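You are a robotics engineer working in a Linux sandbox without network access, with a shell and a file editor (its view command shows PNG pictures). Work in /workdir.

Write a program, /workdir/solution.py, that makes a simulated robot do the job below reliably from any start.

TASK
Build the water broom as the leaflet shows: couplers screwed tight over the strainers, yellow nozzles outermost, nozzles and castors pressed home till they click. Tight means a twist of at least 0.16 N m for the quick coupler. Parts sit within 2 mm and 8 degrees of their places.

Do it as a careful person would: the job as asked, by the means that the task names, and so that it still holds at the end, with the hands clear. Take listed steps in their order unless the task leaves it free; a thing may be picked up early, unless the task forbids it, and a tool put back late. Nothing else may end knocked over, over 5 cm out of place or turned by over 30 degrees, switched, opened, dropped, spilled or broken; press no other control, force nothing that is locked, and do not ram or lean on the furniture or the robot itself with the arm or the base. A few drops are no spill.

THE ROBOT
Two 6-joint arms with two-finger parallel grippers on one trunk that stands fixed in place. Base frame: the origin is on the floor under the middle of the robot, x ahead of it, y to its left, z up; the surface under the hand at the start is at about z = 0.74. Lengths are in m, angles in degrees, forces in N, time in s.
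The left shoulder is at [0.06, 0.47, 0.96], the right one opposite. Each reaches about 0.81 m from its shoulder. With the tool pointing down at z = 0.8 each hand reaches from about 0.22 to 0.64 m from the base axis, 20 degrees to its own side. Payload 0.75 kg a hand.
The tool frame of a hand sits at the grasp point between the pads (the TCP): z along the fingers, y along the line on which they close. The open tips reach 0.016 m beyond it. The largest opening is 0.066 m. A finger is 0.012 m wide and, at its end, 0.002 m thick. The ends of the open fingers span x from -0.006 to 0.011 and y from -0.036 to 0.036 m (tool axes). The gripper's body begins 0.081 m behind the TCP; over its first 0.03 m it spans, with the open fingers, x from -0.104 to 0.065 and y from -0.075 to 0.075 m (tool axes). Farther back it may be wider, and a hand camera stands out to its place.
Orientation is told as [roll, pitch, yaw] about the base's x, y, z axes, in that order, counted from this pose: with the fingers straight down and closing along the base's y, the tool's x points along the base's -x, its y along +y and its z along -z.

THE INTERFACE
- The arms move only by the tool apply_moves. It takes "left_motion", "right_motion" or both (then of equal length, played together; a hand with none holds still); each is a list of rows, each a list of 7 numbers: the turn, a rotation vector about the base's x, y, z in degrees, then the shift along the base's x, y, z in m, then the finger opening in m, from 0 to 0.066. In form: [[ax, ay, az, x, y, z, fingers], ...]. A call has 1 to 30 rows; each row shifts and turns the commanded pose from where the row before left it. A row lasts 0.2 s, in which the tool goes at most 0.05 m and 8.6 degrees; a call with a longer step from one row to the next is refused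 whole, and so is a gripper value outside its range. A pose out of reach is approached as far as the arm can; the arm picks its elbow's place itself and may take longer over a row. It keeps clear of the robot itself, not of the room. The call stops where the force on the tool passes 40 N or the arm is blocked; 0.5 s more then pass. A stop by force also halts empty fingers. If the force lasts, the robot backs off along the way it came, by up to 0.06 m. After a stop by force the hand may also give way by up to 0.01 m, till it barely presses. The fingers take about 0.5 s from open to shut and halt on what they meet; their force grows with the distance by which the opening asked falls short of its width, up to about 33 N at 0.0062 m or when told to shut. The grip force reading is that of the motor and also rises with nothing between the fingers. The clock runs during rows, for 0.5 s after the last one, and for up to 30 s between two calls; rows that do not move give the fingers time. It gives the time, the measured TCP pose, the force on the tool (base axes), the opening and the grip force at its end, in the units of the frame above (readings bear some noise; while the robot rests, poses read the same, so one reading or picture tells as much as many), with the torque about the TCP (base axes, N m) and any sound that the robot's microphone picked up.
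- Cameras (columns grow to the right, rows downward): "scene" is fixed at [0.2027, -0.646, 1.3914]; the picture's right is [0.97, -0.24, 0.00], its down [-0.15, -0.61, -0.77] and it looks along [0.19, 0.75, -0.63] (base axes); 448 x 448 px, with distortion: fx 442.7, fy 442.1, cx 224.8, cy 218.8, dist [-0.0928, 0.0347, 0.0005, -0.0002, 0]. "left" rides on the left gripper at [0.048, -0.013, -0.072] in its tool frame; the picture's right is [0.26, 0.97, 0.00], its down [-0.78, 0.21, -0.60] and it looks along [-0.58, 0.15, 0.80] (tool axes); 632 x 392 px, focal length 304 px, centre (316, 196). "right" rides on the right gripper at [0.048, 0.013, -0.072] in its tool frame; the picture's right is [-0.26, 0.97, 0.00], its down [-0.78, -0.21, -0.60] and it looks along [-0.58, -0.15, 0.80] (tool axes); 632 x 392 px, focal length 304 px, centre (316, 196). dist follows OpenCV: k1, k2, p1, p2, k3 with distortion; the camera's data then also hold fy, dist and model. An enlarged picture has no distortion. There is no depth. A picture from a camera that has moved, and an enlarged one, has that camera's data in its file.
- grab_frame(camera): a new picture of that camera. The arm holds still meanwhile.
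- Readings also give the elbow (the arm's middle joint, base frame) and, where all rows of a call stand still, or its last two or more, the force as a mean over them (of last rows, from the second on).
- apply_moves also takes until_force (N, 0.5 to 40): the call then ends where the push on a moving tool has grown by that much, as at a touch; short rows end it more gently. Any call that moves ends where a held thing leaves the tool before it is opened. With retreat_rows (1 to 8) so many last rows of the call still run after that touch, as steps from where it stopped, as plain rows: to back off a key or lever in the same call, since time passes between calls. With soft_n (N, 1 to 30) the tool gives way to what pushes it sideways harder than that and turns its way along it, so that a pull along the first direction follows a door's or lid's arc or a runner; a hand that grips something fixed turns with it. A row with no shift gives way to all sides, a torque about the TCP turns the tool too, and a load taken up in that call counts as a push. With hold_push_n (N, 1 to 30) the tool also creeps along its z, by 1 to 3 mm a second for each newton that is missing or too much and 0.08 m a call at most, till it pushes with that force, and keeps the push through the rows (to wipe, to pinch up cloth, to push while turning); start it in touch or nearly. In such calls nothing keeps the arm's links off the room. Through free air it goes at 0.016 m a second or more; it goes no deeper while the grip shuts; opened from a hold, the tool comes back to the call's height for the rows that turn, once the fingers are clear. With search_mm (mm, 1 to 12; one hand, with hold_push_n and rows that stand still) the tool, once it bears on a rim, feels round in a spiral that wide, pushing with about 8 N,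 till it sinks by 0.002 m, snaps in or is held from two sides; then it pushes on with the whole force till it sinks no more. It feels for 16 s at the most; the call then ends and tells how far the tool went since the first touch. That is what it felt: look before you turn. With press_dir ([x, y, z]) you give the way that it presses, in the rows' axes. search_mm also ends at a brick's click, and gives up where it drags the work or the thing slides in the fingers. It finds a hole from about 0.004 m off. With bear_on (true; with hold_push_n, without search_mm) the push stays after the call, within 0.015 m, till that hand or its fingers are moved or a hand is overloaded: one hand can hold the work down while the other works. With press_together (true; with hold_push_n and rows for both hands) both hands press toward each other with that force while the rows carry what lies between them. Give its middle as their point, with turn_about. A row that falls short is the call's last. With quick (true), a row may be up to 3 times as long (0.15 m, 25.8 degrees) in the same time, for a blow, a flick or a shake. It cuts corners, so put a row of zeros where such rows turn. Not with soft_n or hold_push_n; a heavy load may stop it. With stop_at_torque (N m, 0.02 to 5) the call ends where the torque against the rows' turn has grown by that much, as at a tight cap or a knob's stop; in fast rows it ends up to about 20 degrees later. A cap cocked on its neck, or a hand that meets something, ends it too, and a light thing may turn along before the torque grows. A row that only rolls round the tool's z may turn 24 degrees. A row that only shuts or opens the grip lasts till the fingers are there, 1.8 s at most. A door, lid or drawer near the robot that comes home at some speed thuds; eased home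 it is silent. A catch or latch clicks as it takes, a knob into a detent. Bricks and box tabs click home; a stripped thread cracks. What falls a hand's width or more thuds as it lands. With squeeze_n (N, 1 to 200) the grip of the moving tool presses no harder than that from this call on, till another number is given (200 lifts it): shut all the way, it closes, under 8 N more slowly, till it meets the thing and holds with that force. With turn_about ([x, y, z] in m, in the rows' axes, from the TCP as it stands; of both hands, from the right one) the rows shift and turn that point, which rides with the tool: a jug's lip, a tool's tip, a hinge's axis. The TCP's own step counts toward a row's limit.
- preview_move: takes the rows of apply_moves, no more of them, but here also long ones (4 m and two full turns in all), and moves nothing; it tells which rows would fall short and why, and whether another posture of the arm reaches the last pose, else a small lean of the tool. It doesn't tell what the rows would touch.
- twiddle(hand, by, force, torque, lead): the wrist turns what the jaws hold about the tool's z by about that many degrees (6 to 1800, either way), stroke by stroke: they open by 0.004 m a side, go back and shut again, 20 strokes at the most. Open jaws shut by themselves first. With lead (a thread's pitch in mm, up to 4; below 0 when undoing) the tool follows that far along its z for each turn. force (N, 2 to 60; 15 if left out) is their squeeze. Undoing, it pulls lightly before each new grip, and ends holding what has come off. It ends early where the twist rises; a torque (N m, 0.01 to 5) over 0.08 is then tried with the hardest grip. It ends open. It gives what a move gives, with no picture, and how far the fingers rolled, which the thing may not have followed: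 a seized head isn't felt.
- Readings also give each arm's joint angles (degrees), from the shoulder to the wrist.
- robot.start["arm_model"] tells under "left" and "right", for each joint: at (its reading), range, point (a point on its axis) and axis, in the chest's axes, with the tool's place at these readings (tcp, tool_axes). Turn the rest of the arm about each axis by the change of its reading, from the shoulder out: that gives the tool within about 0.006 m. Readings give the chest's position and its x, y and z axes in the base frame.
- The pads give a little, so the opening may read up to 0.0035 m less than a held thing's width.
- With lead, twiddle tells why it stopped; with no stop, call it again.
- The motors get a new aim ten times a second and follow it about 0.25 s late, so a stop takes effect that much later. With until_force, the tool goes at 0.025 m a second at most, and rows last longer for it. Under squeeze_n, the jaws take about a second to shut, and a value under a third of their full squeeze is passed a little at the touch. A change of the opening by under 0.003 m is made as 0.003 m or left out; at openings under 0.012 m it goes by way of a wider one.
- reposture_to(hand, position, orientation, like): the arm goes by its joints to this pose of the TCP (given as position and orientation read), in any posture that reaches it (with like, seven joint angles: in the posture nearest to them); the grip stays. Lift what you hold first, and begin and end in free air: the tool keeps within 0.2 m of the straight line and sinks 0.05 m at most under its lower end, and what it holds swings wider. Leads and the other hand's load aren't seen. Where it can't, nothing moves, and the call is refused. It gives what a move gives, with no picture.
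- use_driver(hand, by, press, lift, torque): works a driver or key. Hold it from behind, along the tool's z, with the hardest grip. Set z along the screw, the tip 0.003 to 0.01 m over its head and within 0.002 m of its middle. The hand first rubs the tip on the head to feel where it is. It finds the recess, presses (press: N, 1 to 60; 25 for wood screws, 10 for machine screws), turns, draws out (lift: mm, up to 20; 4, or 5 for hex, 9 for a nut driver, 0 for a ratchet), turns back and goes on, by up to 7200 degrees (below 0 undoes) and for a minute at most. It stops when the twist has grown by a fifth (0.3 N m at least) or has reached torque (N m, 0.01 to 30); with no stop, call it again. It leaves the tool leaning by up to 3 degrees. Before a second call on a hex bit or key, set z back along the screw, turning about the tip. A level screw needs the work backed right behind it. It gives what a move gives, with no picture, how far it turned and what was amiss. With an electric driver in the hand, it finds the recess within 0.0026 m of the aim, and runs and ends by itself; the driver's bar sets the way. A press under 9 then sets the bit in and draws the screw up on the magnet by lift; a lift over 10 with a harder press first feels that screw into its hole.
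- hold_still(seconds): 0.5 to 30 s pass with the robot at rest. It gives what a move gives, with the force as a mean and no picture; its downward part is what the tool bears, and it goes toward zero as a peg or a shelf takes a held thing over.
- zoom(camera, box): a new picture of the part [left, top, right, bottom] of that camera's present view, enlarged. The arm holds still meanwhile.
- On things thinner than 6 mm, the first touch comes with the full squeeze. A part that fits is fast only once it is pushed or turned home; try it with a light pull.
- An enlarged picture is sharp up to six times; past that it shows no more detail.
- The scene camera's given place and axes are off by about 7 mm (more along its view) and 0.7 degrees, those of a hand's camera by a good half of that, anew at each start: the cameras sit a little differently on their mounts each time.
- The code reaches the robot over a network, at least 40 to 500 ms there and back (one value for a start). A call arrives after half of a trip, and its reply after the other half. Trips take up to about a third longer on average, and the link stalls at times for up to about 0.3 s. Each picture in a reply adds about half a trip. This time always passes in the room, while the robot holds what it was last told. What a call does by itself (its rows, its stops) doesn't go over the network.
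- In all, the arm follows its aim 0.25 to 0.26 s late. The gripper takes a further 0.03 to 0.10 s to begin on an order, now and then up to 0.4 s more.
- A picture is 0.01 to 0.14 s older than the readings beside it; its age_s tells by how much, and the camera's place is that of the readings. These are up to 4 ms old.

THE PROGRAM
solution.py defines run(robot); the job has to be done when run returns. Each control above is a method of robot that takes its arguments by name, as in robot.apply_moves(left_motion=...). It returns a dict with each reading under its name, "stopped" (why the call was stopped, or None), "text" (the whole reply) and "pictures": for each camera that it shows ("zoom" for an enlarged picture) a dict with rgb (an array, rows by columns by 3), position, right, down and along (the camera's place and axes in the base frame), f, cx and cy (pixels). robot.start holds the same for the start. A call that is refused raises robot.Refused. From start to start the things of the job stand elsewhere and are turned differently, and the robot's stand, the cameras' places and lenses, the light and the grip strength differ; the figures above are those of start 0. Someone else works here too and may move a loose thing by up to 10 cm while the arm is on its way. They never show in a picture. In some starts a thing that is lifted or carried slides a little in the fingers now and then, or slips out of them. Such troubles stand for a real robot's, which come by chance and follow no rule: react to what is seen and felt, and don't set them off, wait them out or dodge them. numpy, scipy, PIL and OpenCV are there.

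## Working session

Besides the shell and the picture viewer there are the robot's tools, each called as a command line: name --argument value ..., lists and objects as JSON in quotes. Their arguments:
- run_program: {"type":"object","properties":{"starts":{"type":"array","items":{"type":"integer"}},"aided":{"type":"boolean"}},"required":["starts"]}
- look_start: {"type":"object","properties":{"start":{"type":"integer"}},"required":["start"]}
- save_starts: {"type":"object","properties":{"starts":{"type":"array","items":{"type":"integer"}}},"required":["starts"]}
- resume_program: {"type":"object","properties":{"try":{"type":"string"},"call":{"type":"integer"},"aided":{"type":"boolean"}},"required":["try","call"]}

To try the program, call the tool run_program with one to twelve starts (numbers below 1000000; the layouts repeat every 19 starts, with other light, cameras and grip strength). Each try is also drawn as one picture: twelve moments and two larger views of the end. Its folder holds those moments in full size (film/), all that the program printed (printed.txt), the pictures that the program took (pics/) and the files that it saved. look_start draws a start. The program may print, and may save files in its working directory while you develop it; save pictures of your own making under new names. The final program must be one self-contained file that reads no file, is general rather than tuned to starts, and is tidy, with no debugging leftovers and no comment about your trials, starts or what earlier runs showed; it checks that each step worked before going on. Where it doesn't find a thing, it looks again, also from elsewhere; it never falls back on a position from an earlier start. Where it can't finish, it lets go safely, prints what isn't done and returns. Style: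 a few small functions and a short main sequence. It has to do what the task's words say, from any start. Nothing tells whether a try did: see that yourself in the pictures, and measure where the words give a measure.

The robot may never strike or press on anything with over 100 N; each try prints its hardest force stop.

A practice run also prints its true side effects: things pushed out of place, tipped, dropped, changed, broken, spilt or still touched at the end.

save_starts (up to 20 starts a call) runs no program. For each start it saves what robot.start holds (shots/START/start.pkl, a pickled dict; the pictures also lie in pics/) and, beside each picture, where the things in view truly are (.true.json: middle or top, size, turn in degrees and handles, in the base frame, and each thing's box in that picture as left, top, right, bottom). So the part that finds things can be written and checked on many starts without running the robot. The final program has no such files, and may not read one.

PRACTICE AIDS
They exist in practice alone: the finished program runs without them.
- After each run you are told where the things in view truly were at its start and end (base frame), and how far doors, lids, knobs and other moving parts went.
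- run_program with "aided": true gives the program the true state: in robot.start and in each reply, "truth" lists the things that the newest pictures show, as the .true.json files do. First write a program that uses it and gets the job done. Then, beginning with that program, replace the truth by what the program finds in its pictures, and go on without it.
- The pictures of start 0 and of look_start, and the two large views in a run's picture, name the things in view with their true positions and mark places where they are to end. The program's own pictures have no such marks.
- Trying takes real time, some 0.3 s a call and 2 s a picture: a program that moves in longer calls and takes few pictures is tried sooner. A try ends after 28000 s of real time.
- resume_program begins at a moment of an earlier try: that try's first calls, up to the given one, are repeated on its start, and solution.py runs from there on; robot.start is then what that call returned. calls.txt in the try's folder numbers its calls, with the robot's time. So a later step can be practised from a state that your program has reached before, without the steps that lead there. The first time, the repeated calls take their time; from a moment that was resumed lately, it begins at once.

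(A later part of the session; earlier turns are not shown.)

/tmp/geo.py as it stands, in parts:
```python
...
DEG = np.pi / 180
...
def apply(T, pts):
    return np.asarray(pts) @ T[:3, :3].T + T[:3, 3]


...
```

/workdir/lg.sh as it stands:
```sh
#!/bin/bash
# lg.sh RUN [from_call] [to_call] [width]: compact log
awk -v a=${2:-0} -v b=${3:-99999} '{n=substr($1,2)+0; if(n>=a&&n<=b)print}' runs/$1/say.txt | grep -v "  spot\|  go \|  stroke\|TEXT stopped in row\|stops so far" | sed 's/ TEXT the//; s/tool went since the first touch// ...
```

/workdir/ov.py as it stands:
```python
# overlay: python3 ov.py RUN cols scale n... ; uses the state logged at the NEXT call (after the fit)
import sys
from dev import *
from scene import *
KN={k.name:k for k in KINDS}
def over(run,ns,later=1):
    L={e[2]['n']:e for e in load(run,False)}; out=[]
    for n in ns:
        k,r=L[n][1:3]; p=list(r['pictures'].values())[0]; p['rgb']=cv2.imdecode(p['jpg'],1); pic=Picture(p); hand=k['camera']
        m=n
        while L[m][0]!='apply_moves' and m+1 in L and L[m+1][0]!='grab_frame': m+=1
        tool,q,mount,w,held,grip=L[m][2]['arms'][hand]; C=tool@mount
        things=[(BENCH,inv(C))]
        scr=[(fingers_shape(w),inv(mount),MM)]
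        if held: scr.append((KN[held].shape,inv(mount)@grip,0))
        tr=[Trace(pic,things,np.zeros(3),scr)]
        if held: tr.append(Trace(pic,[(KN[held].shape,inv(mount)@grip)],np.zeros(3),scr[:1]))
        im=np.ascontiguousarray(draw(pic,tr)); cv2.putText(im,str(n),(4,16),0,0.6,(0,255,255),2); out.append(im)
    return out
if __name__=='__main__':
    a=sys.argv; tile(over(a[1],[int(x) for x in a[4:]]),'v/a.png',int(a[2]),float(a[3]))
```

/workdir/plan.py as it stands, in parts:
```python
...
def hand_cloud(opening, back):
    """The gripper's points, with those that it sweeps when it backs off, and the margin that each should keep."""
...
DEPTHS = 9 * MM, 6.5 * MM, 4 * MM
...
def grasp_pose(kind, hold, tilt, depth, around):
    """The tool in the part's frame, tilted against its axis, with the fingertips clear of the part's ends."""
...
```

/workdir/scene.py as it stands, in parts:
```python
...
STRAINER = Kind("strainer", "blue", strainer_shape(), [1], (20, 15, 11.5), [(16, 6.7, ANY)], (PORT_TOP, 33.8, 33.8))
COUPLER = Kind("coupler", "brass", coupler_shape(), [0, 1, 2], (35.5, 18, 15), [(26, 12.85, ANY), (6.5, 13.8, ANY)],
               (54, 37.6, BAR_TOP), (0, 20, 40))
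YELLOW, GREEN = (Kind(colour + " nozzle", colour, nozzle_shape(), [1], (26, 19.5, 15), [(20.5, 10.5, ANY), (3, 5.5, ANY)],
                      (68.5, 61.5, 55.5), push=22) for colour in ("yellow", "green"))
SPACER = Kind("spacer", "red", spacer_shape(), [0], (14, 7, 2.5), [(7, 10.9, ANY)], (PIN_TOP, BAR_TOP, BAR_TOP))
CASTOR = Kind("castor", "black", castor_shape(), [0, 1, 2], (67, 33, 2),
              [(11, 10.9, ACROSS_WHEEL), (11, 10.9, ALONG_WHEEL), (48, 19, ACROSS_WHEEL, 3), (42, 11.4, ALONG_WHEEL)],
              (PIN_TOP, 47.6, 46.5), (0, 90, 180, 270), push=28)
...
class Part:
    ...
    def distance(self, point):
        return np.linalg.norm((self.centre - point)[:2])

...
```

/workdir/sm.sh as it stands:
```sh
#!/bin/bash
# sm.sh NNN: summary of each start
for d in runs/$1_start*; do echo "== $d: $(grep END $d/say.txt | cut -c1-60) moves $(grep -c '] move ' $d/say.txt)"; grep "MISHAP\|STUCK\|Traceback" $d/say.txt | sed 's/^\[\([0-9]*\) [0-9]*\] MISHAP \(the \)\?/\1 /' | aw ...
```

run_program --starts '[77,78,80,83,84,85,87,89,91,92,93,94]'

```text
start 77: the program ran to its end; ended at 1764 s after 868 calls; force stops 0; side effects: none; picture: runs/040_start77/film.png
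truly, at the start (base frame, m): jet strainer middle [0.36, 0.205, 0.75], turned 150.0 degrees; jet strainer middle [0.507, 0.128, 0.75], turned -9.0 degrees; jet strainer middle [0.303, 0.098, 0.75], turned -129.0 degrees; jet strainer middle [0.487, -0.025, 0.75], turned 104.0 degrees; height spacer middle [0.296, 0.306, 0.747], turned 8.0 degrees; height spacer middle [0.354, -0.116, 0.747], turned 57.0 degrees; quick coupler middle [0.512, 0.351, 0.753], turned -46.0 degrees; quick coupler middle [0.49, 0.182, 0.753], turned 132.0 degrees; quick coupler middle [0.389, 0.024, 0.77], turned -136.0 degrees; quick coupler middle [0.523, -0.153, 0.753], turned -57.0 degrees; yellow nozzle middle [0.288, 0.256, 0.75], turned 89.0 degrees; green nozzle middle [0.506, 0.428, 0.75], turned 141.0 degrees; green nozzle middle [0.318, 0.046, 0.75], turned 75.0 degrees; yellow nozzle middle [0.479, -0.087, 0.75], turned 130.0 degrees; swivel castor middle [0.427, 0.204, 0.769], turned 65.0 degrees; swivel castor middle [0.417, 0.109, 0.76], turned -6.0 degrees
truly, at the end (base frame, m): height spacer middle [0.549, 0.246, 0.781], turned -98.0 degrees; quick coupler middle [0.55, 0.18, 0.792], turned 82.0 degrees; quick coupler middle [0.55, 0.124, 0.792], turned 128.0 degrees; green nozzle middle [0.55, 0.124, 0.81], turned 105.0 degrees; yellow nozzle middle [0.55, 0.18, 0.81], turned 153.0 degrees; swivel castor middle [0.549, 0.249, 0.822], turned 90.0 degrees; scrap dish middle [0.385, 0.48, 0.752], turned -90.0 degrees; adjusting knob middle [0.505, 0.63, 0.853], turned -90.0 degrees; new piston middle [0.545, 0.495, 0.79], turned -90.0 degrees; diaphragm plate middle [0.595, -0.525, 0.748], turned -90.0 degrees

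start 78: the program ran to its end; ended at 1894 s after 839 calls; force stops 0; side effects: none; picture: runs/040_start78/film.png
truly, at the start (base frame, m): jet strainer middle [0.514, 0.372, 0.75], turned -178.0 degrees; jet strainer middle [0.435, 0.044, 0.75], turned 174.0 degrees; jet strainer middle [0.584, -0.176, 0.75], turned 48.0 degrees; jet strainer middle [0.424, -0.216, 0.75], turned -23.0 degrees; height spacer middle [0.357, -0.012, 0.747], turned 15.0 degrees; height spacer middle [0.499, 0.06, 0.747], turned -144.0 degrees; quick coupler middle [0.339, -0.164, 0.753], turned -39.0 degrees; quick coupler middle [0.46, 0.32, 0.753], turned 25.0 degrees; quick coupler middle [0.431, 0.167, 0.77], turned -24.0 degrees; quick coupler middle [0.429, -0.039, 0.77], turned -116.0 degrees; yellow nozzle middle [0.3, 0.115, 0.75], turned -82.0 degrees; green nozzle middle [0.511, 0.314, 0.75], turned -8.0 degrees; green nozzle middle [0.494, 0.008, 0.75], turned 21.0 degrees; yellow nozzle middle [0.346, 0.184, 0.75], turned 150.0 degrees; swivel castor middle [0.343, -0.066, 0.759], turned 85.0 degrees; swivel castor middle [0.356, 0.045, 0.752], turned -27.0 degrees
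truly, at the end (base frame, m): height spacer middle [0.55, 0.194, 0.781], turned -44.0 degrees; height spacer middle [0.55, -0.105, 0.781], turned -144.0 degrees; quick coupler middle [0.551, -0.039, 0.792], turned -162.0 degrees; quick coupler middle [0.55, 0.129, 0.792], turned 116.0 degrees; quick coupler middle [0.55, 0.073, 0.792], turned 125.0 degrees; green nozzle middle [0.55, 0.073, 0.811], turned -150.0 degrees; yellow nozzle middle [0.55, 0.129, 0.81], turned 94.0 degrees; swivel castor middle [0.551, -0.103, 0.823], turned 88.0 degrees; swivel castor middle [0.55, 0.198, 0.822], turned 92.0 degrees; scrap dish middle [0.385, 0.43, 0.752], turned -90.0 degrees; new piston middle [0.545, 0.445, 0.79], turned -90.0 degrees

start 80: the program ran to its end; ended at 1375 s after 680 calls; force stops 0; side effects: none; picture: runs/040_start80/film.png
truly, at the start (base frame, m): jet strainer middle [0.301, -0.059, 0.75], turned 33.0 degrees; jet strainer middle [0.501, 0.019, 0.75], turned -61.0 degrees; jet strainer middle [0.475, 0.236, 0.75], turned 33.0 degrees; jet strainer middle [0.492, -0.268, 0.75], turned -134.0 degrees; height spacer middle [0.497, 0.097, 0.747], turned 172.0 degrees; height spacer middle [0.337, -0.187, 0.747], turned -93.0 degrees; quick coupler middle [0.339, -0.236, 0.753], turned -176.0 degrees; quick coupler middle [0.351, 0.214, 0.753], turned -10.0 degrees; quick coupler middle [0.301, -0.15, 0.753], turned -68.0 degrees; quick coupler middle [0.486, 0.148, 0.753], turned 171.0 degrees; yellow nozzle middle [0.351, 0.114, 0.75], turned 21.0 degrees; green nozzle middle [0.345, 0.067, 0.75], turned -62.0 degrees; green nozzle middle [0.349, 0.016, 0.75], turned 127.0 degrees; yellow nozzle middle [0.565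, -0.225, 0.75], turned -162.0 degrees; swivel castor middle [0.436, -0.003, 0.752], turned -57.0 degrees; swivel castor middle [0.391, -0.137, 0.769], turned 68.0 degrees
truly, at the end (base frame, m): jet strainer middle [0.55, -0.089, 0.785], turned -57.0 degrees; height spacer middle [0.497, 0.097, 0.747], turned 172.0 degrees; height spacer middle [0.337, -0.187, 0.747], turned -93.0 degrees; quick coupler middle [0.55, -0.033, 0.792], turned -162.0 degrees; quick coupler middle [0.177, 0.119, 0.059], turned 100.0 degrees; quick coupler middle [0.55, 0.023, 0.792], turned -126.0 degrees; quick coupler middle [0.55, 0.079, 0.792], turned 108.0 degrees; yellow nozzle middle [0.351, 0.114, 0.75], turned 21.0 degrees; green nozzle middle [0.345, 0.067, 0.75], turned -62.0 degrees; green nozzle middle [0.349, 0.016, 0.75], turned 127.0 degrees; yellow nozzle middle [0.565, -0.225, 0.75], turned -162.0 degrees; swivel castor middle [0.436, -0.003, 0.752], turned -57.0 degrees; swivel castor middle [0.391, -0.137, 0.769], turned 68.0 degrees; adjusting knob middle [0.505, 0.53, 0.853], turned -90.0 degrees; scrap dish middle [0.385, 0.38, 0.752], turned -90.0 degrees; new piston middle [0.545, 0.395, 0.79], turned -90.0 degrees
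Stopped: a coupler could not be fitted. Not done: 9

start 83: the program ran to its end; ended at 1800 s after 870 calls; force stops 0; side effects: none; picture: runs/040_start83/film.png
truly, at the start (base frame, m): jet strainer middle [0.304, 0.095, 0.75], turned -178.0 degrees; jet strainer middle [0.338, 0.099, 0.75], turned 37.0 degrees; jet strainer middle [0.306, -0.247, 0.75], turned -165.0 degrees; jet strainer middle [0.507, -0.197, 0.75], turned 63.0 degrees; height spacer middle [0.492, 0.092, 0.747], turned -13.0 degrees; height spacer middle [0.303, -0.054, 0.747], turned -166.0 degrees; quick coupler middle [0.483, 0.199, 0.753], turned -83.0 degrees; quick coupler middle [0.479, -0.098, 0.753], turned 180.0 degrees; quick coupler middle [0.396, 0.182, 0.769], turned -50.0 degrees; quick coupler middle [0.333, -0.089, 0.753], turned 180.0 degrees; yellow nozzle middle [0.48, 0.053, 0.75], turned 132.0 degrees; green nozzle middle [0.278, 0.032, 0.75], turned 38.0 degrees; green nozzle middle [0.283, -0.165, 0.75], turned -144.0 degrees; yellow nozzle middle [0.542, -0.251, 0.75], turned 141.0 degrees; swivel castor middle [0.453, 0.25, 0.752], turned -121.0 degrees; swivel castor middle [0.395, -0.182, 0.769], turned 112.0 degrees
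truly, at the end (base frame, m): height spacer middle [0.55, 0.145, 0.781], turned -13.0 degrees; height spacer middle [0.549, -0.156, 0.781], turned 136.0 degrees; quick coupler middle [0.55, -0.089, 0.792], turned -101.0 degrees; quick coupler middle [0.55, 0.079, 0.792], turned 158.0 degrees; quick coupler middle [0.55, 0.023, 0.792], turned 141.0 degrees; green nozzle middle [0.55, 0.023, 0.811], turned -119.0 degrees; yellow nozzle middle [0.55, 0.079, 0.811], turned 126.0 degrees; swivel castor middle [0.55, 0.148, 0.822], turned 90.0 degrees; swivel castor middle [0.55, -0.152, 0.822], turned 88.0 degrees; adjusting knob middle [0.505, 0.53, 0.853], turned -90.0 degrees; scrap dish middle [0.385, 0.38, 0.752], turned -90.0 degrees; new piston middle [0.545, 0.395, 0.79], turned -90.0 degrees

start 84: the program ran to its end; ended at 1933 s after 847 calls; force stops 0; side effects: none; picture: runs/040_start84/film.png
truly, at the start (base frame, m): jet strainer middle [0.329, 0.091, 0.75], turned -51.0 degrees; jet strainer middle [0.586, 0.382, 0.75], turned 49.0 degrees; jet strainer middle [0.484, 0.146, 0.75], turned 102.0 degrees; jet strainer middle [0.536, 0.366, 0.75], turned 145.0 degrees; height spacer middle [0.436, 0.429, 0.747], turned 43.0 degrees; height spacer middle [0.306, 0.244, 0.747], turned 16.0 degrees; quick coupler middle [0.482, 0.278, 0.753], turned 9.0 degrees; quick coupler middle [0.294, 0.026, 0.753], turned -178.0 degrees; quick coupler middle [0.319, 0.172, 0.753], turned -149.0 degrees; quick coupler middle [0.349, -0.061, 0.753], turned -101.0 degrees; yellow nozzle middle [0.481, -0.006, 0.75], turned -28.0 degrees; green nozzle middle [0.477, 0.341, 0.75], turned 55.0 degrees; green nozzle middle [0.356, 0.034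, 0.75], turned -54.0 degrees; yellow nozzle middle [0.286, -0.036, 0.75], turned 31.0 degrees; swivel castor middle [0.414, 0.124, 0.763], turned 160.0 degrees; swivel castor middle [0.384, 0.188, 0.769], turned 131.0 degrees
truly, at the end (base frame, m): height spacer middle [0.55, 0.296, 0.781], turned -103.0 degrees; height spacer middle [0.55, -0.004, 0.781], turned -103.0 degrees; quick coupler middle [0.55, 0.23, 0.792], turned -171.0 degrees; quick coupler middle [0.55, 0.062, 0.792], turned 129.0 degrees; quick coupler middle [0.55, 0.174, 0.792], turned 113.0 degrees; quick coupler middle [0.55, 0.118, 0.792], turned 172.0 degrees; yellow nozzle middle [0.549, 0.23, 0.81], turned -178.0 degrees; green nozzle middle [0.55, 0.118, 0.81], turned 84.0 degrees; green nozzle middle [0.55, 0.174, 0.81], turned 137.0 degrees; yellow nozzle middle [0.55, 0.062, 0.811], turned 178.0 degrees; swivel castor middle [0.55, 0.299, 0.822], turned 89.0 degrees; swivel castor middle [0.55, -0.001, 0.822], turned 85.0 degrees; scrap dish middle [0.385, 0.53, 0.752], turned -90.0 degrees; new piston middle [0.545, 0.545, 0.79], turned -90.0 degrees; diaphragm plate middle [0.595, -0.475, 0.748], turned -90.0 degrees

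start 85: the program ran to its end; ended at 1760 s after 891 calls; force stops 0; side effects: none; picture: runs/040_start85/film.png
truly, at the start (base frame, m): jet strainer middle [0.357, 0.029, 0.75], turned 144.0 degrees; jet strainer middle [0.368, -0.156, 0.75], turned 15.0 degrees; jet strainer middle [0.31, -0.082, 0.75], turned 103.0 degrees; jet strainer middle [0.357, -0.037, 0.75], turned -21.0 degrees; height spacer middle [0.366, 0.359, 0.747], turned 13.0 degrees; height spacer middle [0.412, -0.075, 0.764], turned -58.0 degrees; quick coupler middle [0.362, -0.11, 0.769], turned -178.0 degrees; quick coupler middle [0.503, 0.361, 0.753], turned -155.0 degrees; quick coupler middle [0.505, -0.162, 0.753], turned -25.0 degrees; quick coupler middle [0.413, 0.097, 0.753], turned -80.0 degrees; yellow nozzle middle [0.283, 0.1, 0.75], turned 138.0 degrees; green nozzle middle [0.498, 0.131, 0.75], turned -107.0 degrees; green nozzle middle [0.325, 0.178, 0.75], turned 117.0 degrees; yellow nozzle middle [0.478, -0.039, 0.75], turned 109.0 degrees; swivel castor middle [0.436, 0.2, 0.769], turned 163.0 degrees; swivel castor middle [0.496, 0.038, 0.755], turned -47.0 degrees
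truly, at the end (base frame, m): height spacer middle [0.55, 0.244, 0.781], turned 104.0 degrees; height spacer middle [0.55, -0.055, 0.781], turned -127.0 degrees; quick coupler middle [0.55, 0.067, 0.792], turned -178.0 degrees; quick coupler middle [0.55, 0.123, 0.792], turned 115.0 degrees; quick coupler middle [0.55, 0.011, 0.792], turned -151.0 degrees; quick coupler middle [0.55, 0.179, 0.792], turned -127.0 degrees; yellow nozzle middle [0.55, 0.011, 0.811], turned 116.0 degrees; green nozzle middle [0.55, 0.123, 0.81], turned -172.0 degrees; green nozzle middle [0.55, 0.067, 0.81], turned 120.0 degrees; yellow nozzle middle [0.55, 0.179, 0.81], turned 151.0 degrees; swivel castor middle [0.55, 0.248, 0.822], turned 92.0 degrees; swivel castor middle [0.55, -0.052, 0.822], turned 91.0 degrees; scrap dish middle [0.385, 0.48, 0.752], turned -90.0 degrees; adjusting knob middle [0.505, 0.63, 0.853], turned -90.0 degrees; new piston middle [0.545, 0.495, 0.79], turned -90.0 degrees

start 87: the program ran to its end; ended at 1800 s after 821 calls; force stops 0; side effects: none; picture: runs/040_start87/film.png
truly, at the start (base frame, m): jet strainer middle [0.487, 0.0, 0.75], turned 32.0 degrees; jet strainer middle [0.328, 0.064, 0.75], turned 149.0 degrees; jet strainer middle [0.341, 0.209, 0.747], turned 87.0 degrees; jet strainer middle [0.547, -0.271, 0.75], turned 35.0 degrees; height spacer middle [0.343, -0.098, 0.747], turned 81.0 degrees; height spacer middle [0.437, 0.034, 0.764], turned -173.0 degrees; quick coupler middle [0.327, -0.193, 0.753], turned 165.0 degrees; quick coupler middle [0.492, -0.185, 0.753], turned -101.0 degrees; quick coupler middle [0.425, -0.015, 0.753], turned -25.0 degrees; quick coupler middle [0.397, 0.164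, 0.77], turned 167.0 degrees; yellow nozzle middle [0.494, -0.114, 0.75], turned 154.0 degrees; green nozzle middle [0.299, -0.045, 0.75], turned 134.0 degrees; green nozzle middle [0.357, 0.012, 0.75], turned -7.0 degrees; yellow nozzle middle [0.472, -0.061, 0.75], turned -105.0 degrees; swivel castor middle [0.486, 0.127, 0.752], turned 166.0 degrees; swivel castor middle [0.384, -0.261, 0.752], turned -17.0 degrees
truly, at the end (base frame, m): height spacer middle [0.55, -0.155, 0.781], turned 64.0 degrees; height spacer middle [0.55, 0.145, 0.781], turned -104.0 degrees; quick coupler middle [0.55, 0.023, 0.792], turned -150.0 degrees; quick coupler middle [0.55, -0.089, 0.792], turned -125.0 degrees; quick coupler middle [0.55, 0.079, 0.792], turned 169.0 degrees; quick coupler middle [0.55, -0.033, 0.792], turned 164.0 degrees; yellow nozzle middle [0.55, 0.08, 0.811], turned 154.0 degrees; green nozzle middle [0.55, 0.023, 0.811], turned -117.0 degrees; green nozzle middle [0.55, -0.033, 0.812], turned -126.0 degrees; yellow nozzle middle [0.55, -0.089, 0.811], turned -141.0 degrees; swivel castor middle [0.55, 0.148, 0.822], turned 89.0 degrees; swivel castor middle [0.551, -0.152, 0.822], turned 88.0 degrees; scrap dish middle [0.385, 0.38, 0.752], turned -90.0 degrees; new piston middle [0.545, 0.395, 0.79], turned -90.0 degrees

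start 89: the program ran to its end; ended at 2190 s after 920 calls; force stops 0; side effects: none; picture: runs/040_start89/film.png
truly, at the start (base frame, m): jet strainer middle [0.322, 0.104, 0.75], turned 0.0 degrees; jet strainer middle [0.285, 0.111, 0.75], turned -64.0 degrees; jet strainer middle [0.41, -0.008, 0.75], turned -25.0 degrees; jet strainer middle [0.31, -0.148, 0.75], turned 71.0 degrees; height spacer middle [0.398, -0.08, 0.764], turned -3.0 degrees; height spacer middle [0.359, 0.005, 0.747], turned 117.0 degrees; quick coupler middle [0.445, 0.246, 0.753], turned 131.0 degrees; quick coupler middle [0.495, 0.119, 0.753], turned -58.0 degrees; quick coupler middle [0.383, -0.264, 0.753], turned 100.0 degrees; quick coupler middle [0.495, -0.146, 0.753], turned 86.0 degrees; yellow nozzle middle [0.278, 0.214, 0.75], turned 52.0 degrees; green nozzle middle [0.313, 0.036, 0.75], turned 51.0 degrees; green nozzle middle [0.316, -0.024, 0.75], turned -107.0 degrees; yellow nozzle middle [0.274, -0.085, 0.75], turned 17.0 degrees; swivel castor middle [0.451, 0.009, 0.752], turned 72.0 degrees; swivel castor middle [0.491, -0.255, 0.752], turned -173.0 degrees
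truly, at the end (base frame, m): height spacer middle [0.551, 0.144, 0.781], turned 57.0 degrees; height spacer middle [0.549, -0.156, 0.781], turned 92.0 degrees; quick coupler middle [0.55, 0.078, 0.792], turned 46.0 degrees; quick coupler middle [0.55, -0.034, 0.792], turned 155.0 degrees; quick coupler middle [0.55, 0.022, 0.792], turned -157.0 degrees; quick coupler middle [0.55, -0.09, 0.792], turned -157.0 degrees; yellow nozzle middle [0.549, -0.09, 0.812], turned -158.0 degrees; green nozzle middle [0.55, 0.022, 0.812], turned -124.0 degrees; green nozzle middle [0.55, -0.034, 0.811], turned 150.0 degrees; yellow nozzle middle [0.55, 0.078, 0.811], turned 178.0 degrees; swivel castor middle [0.55, 0.147, 0.822], turned 90.0 degrees; swivel castor middle [0.549, -0.153, 0.822], turned 91.0 degrees; adjusting knob middle [0.505, 0.53, 0.853], turned -90.0 degrees; scrap dish middle [0.385, 0.38, 0.752], turned -90.0 degrees; new piston middle [0.545, 0.395, 0.79], turned -90.0 degrees

start 91: the program ran to its end; ended at 2000 s after 948 calls; force stops 0; side effects: none; picture: runs/040_start91/film.png
truly, at the start (base frame, m): jet strainer middle [0.359, -0.025, 0.75], turned 50.0 degrees; jet strainer middle [0.321, -0.095, 0.75], turned -86.0 degrees; jet strainer middle [0.353, 0.024, 0.75], turned 104.0 degrees; jet strainer middle [0.46, -0.332, 0.75], turned 178.0 degrees; height spacer middle [0.544, -0.228, 0.747], turned -59.0 degrees; height spacer middle [0.382, -0.3, 0.747], turned -139.0 degrees; quick coupler middle [0.395, 0.107, 0.753], turned -130.0 degrees; quick coupler middle [0.423, 0.184, 0.753], turned 98.0 degrees; quick coupler middle [0.368, -0.087, 0.753], turned 88.0 degrees; quick coupler middle [0.457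, -0.054, 0.753], turned -117.0 degrees; yellow nozzle middle [0.472, 0.214, 0.75], turned -62.0 degrees; green nozzle middle [0.544, 0.075, 0.75], turned 22.0 degrees; green nozzle middle [0.323, -0.184, 0.75], turned -65.0 degrees; yellow nozzle middle [0.379, -0.154, 0.75], turned 48.0 degrees; swivel castor middle [0.469, 0.093, 0.769], turned 42.0 degrees; swivel castor middle [0.454, -0.183, 0.769], turned 34.0 degrees
truly, at the end (base frame, m): height spacer middle [0.6, -0.206, 0.781], turned -16.0 degrees; height spacer middle [0.6, 0.095, 0.781], turned 77.0 degrees; quick coupler middle [0.6, -0.14, 0.792], turned 179.0 degrees; quick coupler middle [0.6, 0.028, 0.792], turned -172.0 degrees; quick coupler middle [0.6, -0.028, 0.792], turned -34.0 degrees; quick coupler middle [0.6, -0.084, 0.792], turned -47.0 degrees; yellow nozzle middle [0.6, -0.14, 0.811], turned -134.0 degrees; green nozzle middle [0.6, -0.084, 0.811], turned -157.0 degrees; green nozzle middle [0.6, -0.028, 0.811], turned -130.0 degrees; yellow nozzle middle [0.6, 0.028, 0.81], turned -137.0 degrees; swivel castor middle [0.601, 0.097, 0.822], turned 88.0 degrees; swivel castor middle [0.6, -0.203, 0.822], turned 90.0 degrees; scrap dish middle [0.435, 0.33, 0.752], turned -90.0 degrees; new piston middle [0.595, 0.345, 0.79], turned -90.0 degrees

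start 92: the program ran to its end; ended at 1778 s after 853 calls; force stops 0; side effects: none; picture: runs/040_start92/film.png
truly, at the start (base frame, m): jet strainer middle [0.339, 0.02, 0.75], turned 41.0 degrees; jet strainer middle [0.322, 0.131, 0.75], turned 177.0 degrees; jet strainer middle [0.326, -0.109, 0.75], turned 57.0 degrees; jet strainer middle [0.503, 0.0, 0.75], turned 48.0 degrees; height spacer middle [0.503, -0.048, 0.751], turned 55.0 degrees; height spacer middle [0.36, -0.032, 0.751], turned -104.0 degrees; quick coupler middle [0.43, 0.16, 0.77], turned -101.0 degrees; quick coupler middle [0.311, 0.09, 0.753], turned 155.0 degrees; quick coupler middle [0.421, 0.282, 0.753], turned -170.0 degrees; quick coupler middle [0.442, 0.008, 0.753], turned 15.0 degrees; yellow nozzle middle [0.329, 0.257, 0.75], turned 146.0 degrees; green nozzle middle [0.29, 0.022, 0.75], turned 126.0 degrees; green nozzle middle [0.559, -0.251, 0.75], turned 119.0 degrees; yellow nozzle middle [0.378, -0.273, 0.75], turned -115.0 degrees; swivel castor middle [0.444, 0.08, 0.769], turned 104.0 degrees; swivel castor middle [0.312, -0.202, 0.752], turned -97.0 degrees
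truly, at the end (base frame, m): height spacer middle [0.55, 0.145, 0.781], turned -22.0 degrees; quick coupler middle [0.55, 0.023, 0.792], turned 109.0 degrees; quick coupler middle [0.55, 0.079, 0.792], turned -177.0 degrees; yellow nozzle middle [0.55, 0.079, 0.811], turned 173.0 degrees; green nozzle middle [0.55, 0.023, 0.812], turned -154.0 degrees; swivel castor middle [0.55, 0.148, 0.822], turned 90.0 degrees; adjusting knob middle [0.505, 0.53, 0.853], turned -90.0 degrees; scrap dish middle [0.385, 0.38, 0.752], turned -90.0 degrees; new piston middle [0.545, 0.395, 0.79], turned -90.0 degrees

start 93: the program ran to its end; ended at 1582 s after 859 calls; force stops 0; side effects: none; picture: runs/040_start93/film.png
truly, at the start (base frame, m): jet strainer middle [0.479, 0.068, 0.75], turned 110.0 degrees; jet strainer middle [0.476, 0.161, 0.75], turned -107.0 degrees; jet strainer middle [0.503, 0.033, 0.75], turned 81.0 degrees; jet strainer middle [0.286, -0.195, 0.75], turned 38.0 degrees; height spacer middle [0.313, 0.173, 0.747], turned -14.0 degrees; height spacer middle [0.323, -0.12, 0.747], turned -76.0 degrees; quick coupler middle [0.318, 0.26, 0.753], turned -81.0 degrees; quick coupler middle [0.355, 0.192, 0.761], turned -156.0 degrees; quick coupler middle [0.347, -0.04, 0.753], turned 16.0 degrees; quick coupler middle [0.417, -0.08, 0.77], turned 20.0 degrees; yellow nozzle middle [0.273, 0.168, 0.75], turned 86.0 degrees; green nozzle middle [0.567, 0.31, 0.75], turned -121.0 degrees; green nozzle middle [0.387, -0.213, 0.75], turned -30.0 degrees; yellow nozzle middle [0.297, 0.012, 0.75], turned 119.0 degrees; swivel castor middle [0.443, -0.005, 0.769], turned -32.0 degrees; swivel castor middle [0.455, -0.199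, 0.759], turned -8.0 degrees
truly, at the end (base frame, m): height spacer middle [0.551, 0.195, 0.781], turned -114.0 degrees; quick coupler middle [0.55, 0.073, 0.792], turned 97.0 degrees; quick coupler middle [0.55, 0.129, 0.792], turned 177.0 degrees; yellow nozzle middle [0.55, 0.129, 0.81], turned 117.0 degrees; green nozzle middle [0.55, 0.073, 0.811], turned -134.0 degrees; swivel castor middle [0.549, -0.102, 0.822], turned 90.0 degrees; swivel castor middle [0.551, 0.198, 0.822], turned 90.0 degrees; adjusting knob middle [0.505, 0.58, 0.853], turned -90.0 degrees; scrap dish middle [0.385, 0.43, 0.752], turned -90.0 degrees; new piston middle [0.545, 0.445, 0.79], turned -90.0 degrees; diaphragm plate middle [0.595, -0.575, 0.748], turned -90.0 degrees

start 94: the program ran to its end; ended at 2075 s after 1026 calls; force stops 0; side effects: none; picture: runs/040_start94/film.png
truly, at the start (base frame, m): jet strainer middle [0.54, -0.234, 0.75], turned -140.0 degrees; jet strainer middle [0.365, 0.005, 0.75], turned -126.0 degrees; jet strainer middle [0.496, 0.289, 0.75], turned -73.0 degrees; jet strainer middle [0.574, -0.23, 0.75], turned 96.0 degrees; height spacer middle [0.5, -0.144, 0.747], turned -65.0 degrees; height spacer middle [0.45, 0.074, 0.764], turned -63.0 degrees; quick coupler middle [0.407, 0.274, 0.753], turned 54.0 degrees; quick coupler middle [0.41, -0.182, 0.77], turned -128.0 degrees; quick coupler middle [0.3, 0.153, 0.753], turned -117.0 degrees; quick coupler middle [0.491, -0.284, 0.753], turned -167.0 degrees; yellow nozzle middle [0.326, -0.106, 0.75], turned -31.0 degrees; green nozzle middle [0.287, -0.014, 0.75], turned -23.0 degrees; green nozzle middle [0.282, -0.264, 0.75], turned -144.0 degrees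; yellow nozzle middle [0.354, -0.297, 0.75], turned -74.0 degrees; swivel castor middle [0.442, 0.157, 0.769], turned 136.0 degrees; swivel castor middle [0.449, -0.005, 0.752], turned 46.0 degrees
truly, at the end (base frame, m): height spacer middle [0.55, -0.155, 0.781], turned -34.0 degrees; quick coupler middle [0.55, -0.032, 0.792], turned 164.0 degrees; quick coupler middle [0.55, -0.088, 0.792], turned -154.0 degrees; quick coupler middle [0.55, 0.024, 0.792], turned 165.0 degrees; quick coupler middle [0.551, 0.08, 0.792], turned 119.0 degrees; yellow nozzle middle [0.551, -0.089, 0.81], turned -104.0 degrees; green nozzle middle [0.55, -0.033, 0.81], turned -106.0 degrees; green nozzle middle [0.55, 0.023, 0.811], turned -155.0 degrees; yellow nozzle middle [0.551, 0.08, 0.81], turned -119.0 degrees; swivel castor middle [0.55, -0.151, 0.822], turned 88.0 degrees; swivel castor middle [0.276, 0.395, 0.752], turned 165.0 degrees; adjusting knob middle [0.505, 0.53, 0.853], turned -90.0 degrees; scrap dish middle [0.39, 0.379, 0.752], turned -92.0 degrees
Stopped: a castor could not be fitted. Not done: 1
```

```bash
cd /workdir; ./sm.sh 040
```

```text
== runs/040_start77: [868 1764] END 0 1763.8 cpu 142.103871768 moves 22
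== runs/040_start78: [839 1894] END 0 1894.1 cpu 181.507096675 moves 21
   coupler slipped out of the fingers: 452
   coupler is no longer where it was: 437
== runs/040_start80: [680 1375] END 9 1374.7 cpu 142.767545581 moves 10
   1371] STUCK a coupler could not be fitted: [679
   no coupler was found that can be taken: 469 485 501 517 533 549 566 582 598 615 631 647 663 679
   coupler slipped out of the fingers: 322
   fingers did not get hold of the coupler: 311
== runs/040_start83: [870 1800] END 0 1800.0 cpu 185.794697522 moves 22
== runs/040_start84: [847 1933] END 0 1933.0 cpu 238.72709024 moves 25
   castor lies otherwise than it was seen: 800
   coupler lies otherwise than it was seen: 244
== runs/040_start85: [891 1760] END 0 1760.0 cpu 189.047820073 moves 26
   coupler lies otherwise than it was seen: 261 265
   strainer is no longer where it was: 104 112
   yellow nozzle had not clicked home: 643
== runs/040_start87: [821 1800] END 0 1800.2 cpu 172.258476538 moves 20
== runs/040_start89: [920 2189] END 0 2189.3 cpu 177.236585325 moves 25
   coupler slipped out of the fingers: 399
   fingers did not get hold of the coupler: 426
   strainer is no longer where it was: 128
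   strainer did not go onto its seat: 116
== runs/040_start91: [948 2000] END 0 2000.3 cpu 167.230232968 moves 25
   yellow nozzle slipped out of the fingers: 765
   right hand did not get to its place: 661
   coupler slipped out of the fingers: 512
   coupler is no longer where it was: 133
== runs/040_start92: [853 1778] END 0 1778.0 cpu 164.719182277 moves 22
== runs/040_start93: [859 1582] END 0 1581.9 cpu 137.760021451 moves 21
   castor had not clicked home: 805
   coupler lies otherwise than it was seen: 240
   fingers did not get hold of the coupler: 236
   yellow nozzle had not clicked home: 623
== runs/040_start94: [1026 2074] END 1 2074.5 cpu 294.115490979 moves 22
   no castor was found that can be taken: 855 873 890 907 925 941 958 975 992 1008 1025
   fingers did not get hold of the castor: 832
   green nozzle had not clicked home: 578
   2070] STUCK a castor could not be fitted: [1025
   castor is no longer where it was: 835
```

```bash
cd /workdir && ./lg.sh 040_start80 300 345 170 | head -30; echo; ./lg.sh 040_start94 815 875 170 | head -30; grep "spot black" runs/040_start94/say.txt | awk '{n=substr($1,2)+0; if(n>835&&n<900)print}' | sed 's/  */ /g; s/array//g' | cut -c1-150 | head -20
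```

```text
[300 594] hex 47 w 23.7 twist 0.35 [4.2 1.8 -2.8] [0.1 -0.4 0.5 0.5 0.5 0.3]
[301 598] checkpoint 6
[301 598] move coupler [-200. 215.7 14.7] [-1. 0.2 0.] left tilt 62 direct True merit 2.74
[306 611] look coupler 0.94 [-0.6 0.4 0.3 1.1 2.9 -3.3] at [-181.5 215.4 10.6] [-9.8 1.8 0.4] bench True 0.82 239 1 [-0.1 0.3 0.3 0.8 0.6 -0.3]
[307 612] TEXT left hand out of reach, approached as far as the arm can: row 2 (row 2: the arm would meet the robot's body; s
[308 613] TEXT left hand out of reach, approached as far as the arm can: row 1 (row 1: the arm would meet the robot's body; s
[309 614] TEXT left hand out of reach, approached as far as the arm can: row 1 (row 1: the arm would meet the robot's body; s
[310 615] TEXT left hand out of reach, approached as far as the arm can: row 1 (row 1: the arm would meet the robot's body; s
[310 615] settled [-0.6 -1.4 0. 14.3 -3.9 -24.] [-1.4 2.7 1.5]
[311 618] MISHAP the fingers did not get hold of the coupler
[311 618] move coupler [-198.9 218.5 11.4] [-1. 0.2 0.] left tilt -70 direct False merit 2.21
[315 627] look coupler 1.05 [1. -0.6 -0.1 0.5 0.2 1.] at [-180.9 215.6 11.7] [-9.8 1.8 0.4] bench True 0.82 362 1 [0.1 0.3 0.1 -1. -0.7 1.]
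[317 632] settled [-0.1 0.2 0.3 0. -0.7 -0.1] [-0.8 -0.5 -0.6]
[318 634] width 24.8 want 25.7
[321 635] inhand 1.03 [0.1 0.1 0.9 0.8 -0.4 -0.4] w 24.8 bench True 0.87 264 1 [0.1 0.3 0. -0.7 -0.2 0.5]
[321 635] put down coupler [-244. -75.6 14.] [0.5 0.9 0.] 3.03
[322 640] TEXT heard: thud, thud
[322 640] MISHAP the coupler slipped out of the fingers
[342 678] move coupler [-62.2 153.9 7.] [1. -0.2 0.] left tilt -90 direct False merit 1.47
[345 685] look coupler 0.97 [0. -0.2 0.3 -1.6 -0.7 4.5] at [-81.3 155.9 11.] [9.9 -1.5 0.3] bench True 0.79 452 1 [-0.1 -0.2 0.4 -0.4 0.7 0.6]

[816 1559] inhand 1.06 [1. -0.4 -1.3 0.8 0.4 -0.4] w 20.8 bench True 0.87 447 1 [0.1 0.1 -0. -0.1 -0.2 0.2]
[816 1559] put down castor [-235. -33. 13.4] [0. 1. 0.] 2.75
[820 1571] inhand 1.11 [-0. -0. -0.1 0.1 0.1 -0.] w 20.4 bench True 0.94 147 1 [0.3 0. -0.1 -0.8 -0.6 1.3]
[823 1576] down [0.2 0.1 -0.2 1.1 -0.6 -0.1] [-0.9 1.2 1.1]
[824 1578] move castor [-233.8 -0.1 13.5] [0. 1. 0.] left tilt 46 direct True merit 2.9
[828 1589] look castor 0.97 [-1.9 11.9 -0.1 4.1 -1.3 -0.3] at [-229.8 -34.9 13.] [0. 10. -0.3] bench False 0.77 23 1 [0.1 0. -0.1 -0.4 0.6 -0.4]
[830 1593] settled [-0.7 0.5 0.3 0.7 -0.1 -0.6] [-1.2 0.7 1.5]
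[831 1595] width 33.6 want 21.8
[832 1598] MISHAP the fingers did not get hold of the castor
[832 1598] move castor [-229.8 -1.4 12.] [0. 1. -0.] left tilt 62 direct True merit 2.62
[835 1602] look castor 0.08 [-2. 0.5 0.7 -2.5 -4.3 0.8] at [-232.3 -39.2 13.8] [-0.1 10. -0.6] bench True 0.88 129 1 [0.1 0.1 -0.1 -0.3 -0.8 0.6]
[835 1602] anew 0.48 [-56.2 74.5 -31.4 7.2 -4.3 35.3]
[835 1602] MISHAP the castor is no longer where it was
[847 1649] TEXT heard: thud
[855 1666] MISHAP no castor was found that can be taken
[873 1715] MISHAP no castor was found that can be taken
[839 1620] spot black [-165.3 -145. 17. ] 0.45 ('castor', ([-179.6, -142.5, 32.4]), ([-3.7, -1.1, 9.2]))
[869 1692] spot black [-157. 220. 0.] 0.33 ('castor', ([-169.8, 205.8, 30.8]), ([-0.7, 7.4, 6.7]))
```

```bash
cd /workdir && ls runs/040_start94/pics | grep png | awk -F_ '$1>=818&&$1<=850' | tr '\n' ' '; grep "^\[8[2345][0-9] " runs/040_start94/say.txt | grep "  go " | sed 's/  */ /g' | cut -c1-70; python3 ov.py 040_start94 3 0.55 827 828 834 835 838 841 844 846 848
```

```text
819_left.png 820_zoom.png 825_left.png 826_zoom.png 828_left.png 829_zoom.png 835_right.png 836_zoom.png 842_right.png 843_zoom.png 845_right.png 846_zoom.png [826 1589] go left [-233.8 11.4 47.3] miss [-2. -1.4 0.1 0.9 -7.8 11.1
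[833 1602] go left [-229.8 0.6 55.7] miss [-0.1 0.3 0.5 -3.6 -0.5 -1.5
[837 1620] go right [-262.5 -42.1 242. ] miss [ 1.2 -0.6 -0.5 1.9 1.7 
[840 1634] go right [ -57.2 -265. 247.2] miss [ 0.5 0. 0.8 -2.3 2.6 1.
[842 1637] go right [-211.3 -234.6 247. ] miss [-0.5 0.4 -0.5 -0. -4.2
[844 1640] go right [-215.3 -84. 247. ] miss [ 0.2 -0. -0.1 0.8 0.8 1.
[847 1649] go left [-255.9 40.4 245. ] miss [-0.7 -0.7 0.1 1.9 0.3 8.2
[849 1652] go left [-227.6 169.8 246.3] miss [-0.1 0.1 -0.5 -1.8 -1.6 
[852 1663] go left [-85.6 219. 245. ] miss [-0.3 -0. 0.1 0.6 -1.4 1.8]
[854 1666] go left [-117.7 97.5 236.2] miss [-0.1 -0.1 0.2 3.9 3.6 1.2
[857 1674] go right [ -57.3 -195.9 203.6] miss [ 0.5 -1.4 0.1 2.6 -0.2
[859 1677] go right [-184.7 -145.9 207.1] miss [-0.1 0.1 -0.3 -0.8 -0.Traceback (most recent call last):
  File "/workdir/ov.py", line 21, in <module>
    a=sys.argv; tile(over(a[1],[int(x) for x in a[4:]]),'v/a.png',int(a[2]),float(a[3]))
                     ~~~~^^^^^^^^^^^^^^^^^^^^^^^^^^^^^^
  File "/workdir/ov.py", line 9, in over
    k,r=L[n][1:3]; p=list(r['pictures'].values())[0]; p['rgb']=cv2.imdecode(p['jpg'],1); pic=Picture(p); hand=k['camera']
                     ~~~~~~~~~~~~~~~~~~~~~~~~~~~~^^^
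IndexError: list index out of range
```

```bash
cd /workdir && sed -n 826,850p runs/040_start94/calls.txt | tr '\n' ';'; python3 ov.py 040_start94 3 0.55 827 828 834 835 838 848
```

```text
826 1589.2 s apply_moves;827 1589.2 s grab_frame;828 1589.4 s zoom;829 1591.9 s apply_moves;830 1593.3 s apply_moves;831 1595.0 s apply_moves;832 1597.5 s apply_moves;833 1601.8 s apply_moves;834 1601.8 s grab_frame;835 1602.0 s zoom;836 1615.5 s apply_moves;837 1620.4 s apply_moves;838 1620.5 s grab_frame;839 1620.9 s zoom;840 1633.7 s apply_moves;841 1633.7 s grab_frame;842 1636.8 s apply_moves;843 1636.8 s grab_frame;844 1640.1 s apply_moves;845 1640.1 s grab_frame;846 1644.0 s apply_moves;847 1649.2 s apply_moves;848 1649.2 s grab_frame;849 1652.3 s apply_moves;850 1652.3 s grab_frame;
```

View /workdir/v/a.png

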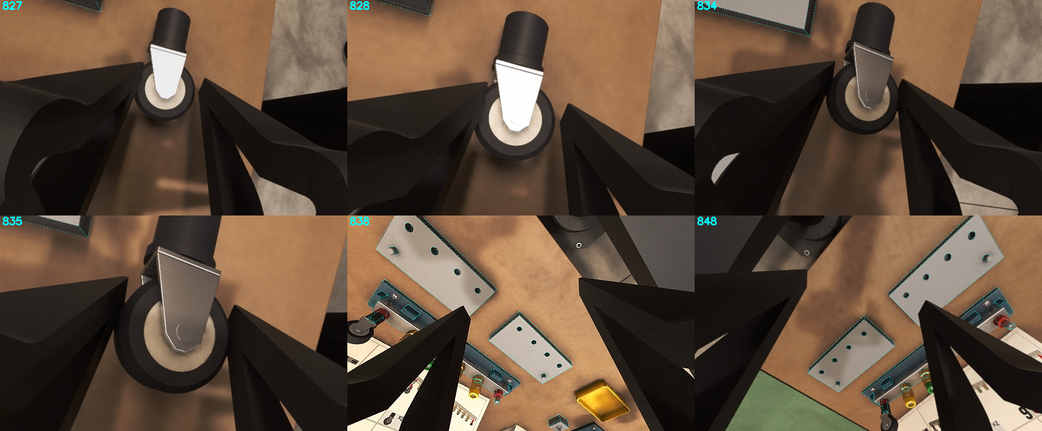

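```bash
cd /workdir && cat > t41.py <<'E'
from ck import *
k=CASTOR
for h in k.holds[:2]:
  for tilt in (25,33,40,46,52,57,62,70):
    row=[]
    for around in (h.side+np.array([-20,-10,0,10,20])*DEG):
      for depth in DEPTHS[::2]:
        G=grasp_pose(k,h,tilt*DEG,depth,around); pts=hand_cloud(round(2*h.girth,4),0)[0]; P=apply(G,pts); d=k.shape.distance(P)
        row.append(d[P[:,2]>0.0215].min()*1e3)
    print(round(h.side,1),tilt,np.array(row))
E
python3 t41.py; for d in runs/03[13]_start* runs/040_start*; do awk -v d=$d '/\] move /{m=$0} /  go /{g=$0} /put down/{p=$0} /slipped out/{k=$0; sub(/.*MISHAP the /,"",k); sub(/ slipped.*/,"",k); n=substr($1,2)+0; mm=m; sub(/^[^]]*\] move /,"",mm); sub(/\] .*/,"]",mm); printf "%s %d: %s\n", substr(d,6), n, mm}' $d/say.txt; done | sed 's/  */ /g'; grep -h "move castor" runs/03[13]_start*/say.txt runs/040_start*/say.txt | grep "direct True" | awk '{for(i=1;i<=NF;i++) if($i=="tilt") print $(i+1)}' | sort -n | uniq -c
```

```text
1.6 25 [-6.4 -4.4 -6.7 -6.7 -6.7 -7.6 -6.6 -6.3 -6.6 -6.2]
1.6 33 [-2.4 -2.2 -4.7 -4.1 -6.7 -4.3 -6.6 -6.8 -6.3 -7. ]
1.6 40 [-1.7 -0.1 -2.3 -1.2 -3.4 -3.1 -5.9 -3.  -5.7 -5.4]
1.6 46 [-0.1 -0.4 -1.2 -0.  -1.6 -0.8 -2.9 -2.  -4.3 -2.2]
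1.6 52 [-0.1 -0.9 -0.1  0.  -0.3  0.2 -0.4  0.  -2.2 -0.4]
1.6 57 [-0.2  0.2 -0.   0.3 -0.1  0.4 -0.   0.5 -0.2  0.2]
1.6 62 [-0.7  0.7 -0.   0.  -0.1  0.8 -0.   0.1 -0.7  0.7]
1.6 70 [0.6 1.5 0.6 1.4 1.7 1.3 0.6 1.4 0.6 1.5]
0 25 [-0.6 -0.8  0.2 -0.   0.5 -0.1  0.2 -0.  -0.6 -0.8]
0 33 [-0.5 -0.6  0.4 -0.1  0.4  0.1  0.4 -0.1 -0.5 -0.6]
0 40 [-0.3 -0.2  0.5 -0.   0.6 -0.1  0.5 -0.  -0.3 -0.2]
0 46 [-0.4 -0.9  0.3 -0.1  0.8  0.   0.3 -0.1 -0.4 -0.9]
0 52 [-0.2 -0.2  0.5 -0.2  0.8  0.2  0.5 -0.2 -0.2 -0.2]
0 57 [-0.5  0.4  0.5 -0.2  0.8  0.4  0.5 -0.2 -0.5  0.4]
0 62 [-0.2  0.7  0.3  0.4  1.2  0.8  0.3  0.4 -0.2  0.7]
0 70 [0.6 1.5 0.6 1.4 1.3 1.3 0.6 1.4 0.6 1.5]
031_start44 80: strainer [ -46.9 -214.3 10.1]
031_start47 469: coupler [-232.9 -98.8 13.6]
031_start56 63: strainer [-183.5 11.8 10. ]
033_start58 608: green nozzle [-43.2 331.9 10.5]
033_start58 652: yellow nozzle [ -72.1 -182.1 10.5]
033_start62 146: coupler [-208.6 123.7 14.4]
033_start69 669: yellow nozzle [-104.1 14.5 10.6]
033_start75 381: coupler [ 4.7 84. 57. ]
033_start75 434: coupler [ 1.2 83.8 54.9]
033_start75 559: coupler [-223.1 84.9 13. ]
040_start78 452: coupler [-142. 163.9 31.9]
040_start80 322: coupler [-198.9 218.5 11.4]
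040_start89 399: coupler [-106.1 250.1 14.5]
040_start91 512: coupler [-232.7 61.9 16.1]
040_start91 765: yellow nozzle [-128.5 268.6 10.5]
      9 46
     23 52
     14 57
     11 62
```

```bash
cd /workdir && for d in runs/03[13]_start* runs/040_start*; do awk -v d=$d '/\] move castor/{m=$0; sub(/.*\] (left|right) /,"",m)} /\] move [^c]|move coupler/{m=""} /  width/{if(m!=""){print substr(d,6), m, "w", $4, "want", $6; m=""}}' $d/say.txt; done | awk '{d=$(NF-2)-$NF; if(d>-0.2||d<-1.5)print}'; cat > t41.py <<'E'
from ck import *
for k in (CASTOR,COUPLER,YELLOW,STRAINER,SPACER):
 for h in k.holds[:1]:
  for tilt in (25,33,40,46,52,57,62,70,90,110,125,135,145):
    row=[]
    for around in ((h.side+np.array([-20,0,20])*DEG) if h.side is not None else [0]):
      for depth in DEPTHS:
        G=grasp_pose(k,h,tilt*DEG,depth,around); pts=hand_cloud(round(2*h.girth,4),0)[0]; P=apply(G,pts); d=k.shape.distance(P)
        row.append(d[pts[:,2]<-0.008].min()*1e3)
    if k is CASTOR or min(row)<2: print(k.name,tilt,np.array(row))
E
python3 t41.py
```

```text
033_start63 tilt 46 direct True merit 0.97 w 25.5 want 21.8
033_start67 tilt 52 direct True merit 2.6 w 24.5 want 21.8
033_start67 tilt 52 direct True merit 2.71 w 22.0 want 21.8
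033_start67 tilt 45 direct False merit 1.27 w 22.0 want 21.8
040_start78 tilt 62 direct True merit 2.32 w 21.7 want 21.8
040_start83 tilt -90 direct False merit 2.54 w 21.6 want 21.8
040_start94 tilt 52 direct True merit 2.71 w 22.0 want 21.8
040_start94 tilt 46 direct True merit 2.9 w 33.6 want 21.8
castor 25 [-6.4 -5.4 -4.4 -6.7 -6.7 -7.6 -6.6 -6.1 -6.2]
castor 33 [-2.4 -2.7 -2.2 -6.7 -5.7 -4.3 -6.3 -6.3 -7. ]
castor 40 [-1.7 -0.7  0.4 -3.4 -2.1 -3.1 -5.7 -5.3 -5.4]
castor 46 [-0.1  0.1  0.4 -1.6 -1.3 -0.8 -4.3 -3.7 -2.2]
castor 52 [-0.1  0.9  2.8 -0.3  0.9  1.8 -2.2 -0.6 -0.4]
castor 57 [0.8 2.8 4.7 1.5 2.3 2.9 0.4 1.3 1.4]
castor 62 [2.4 4.5 6.4 2.  2.7 2.9 2.3 2.4 3.6]
castor 70 [4.9 6.1 6.2 2.3 3.5 5.9 4.5 5.6 7.2]
castor 90 [ 6.   6.8  7.6  6.6  9.1 11.6  7.3  8.1  8.5]
castor 110 [ 7.7  9.4 10.4  7.8  9.4 11.1  7.7  9.4 10.4]
castor 125 [6.2 7.7 9.1 6.3 7.7 9.2 6.2 7.7 9.1]
castor 135 [6.5 7.9 9.1 6.5 7.9 9.2 6.5 7.9 9.1]
castor 145 [5.  6.9 8.9 5.  6.9 8.9 5.  6.9 8.9]
```

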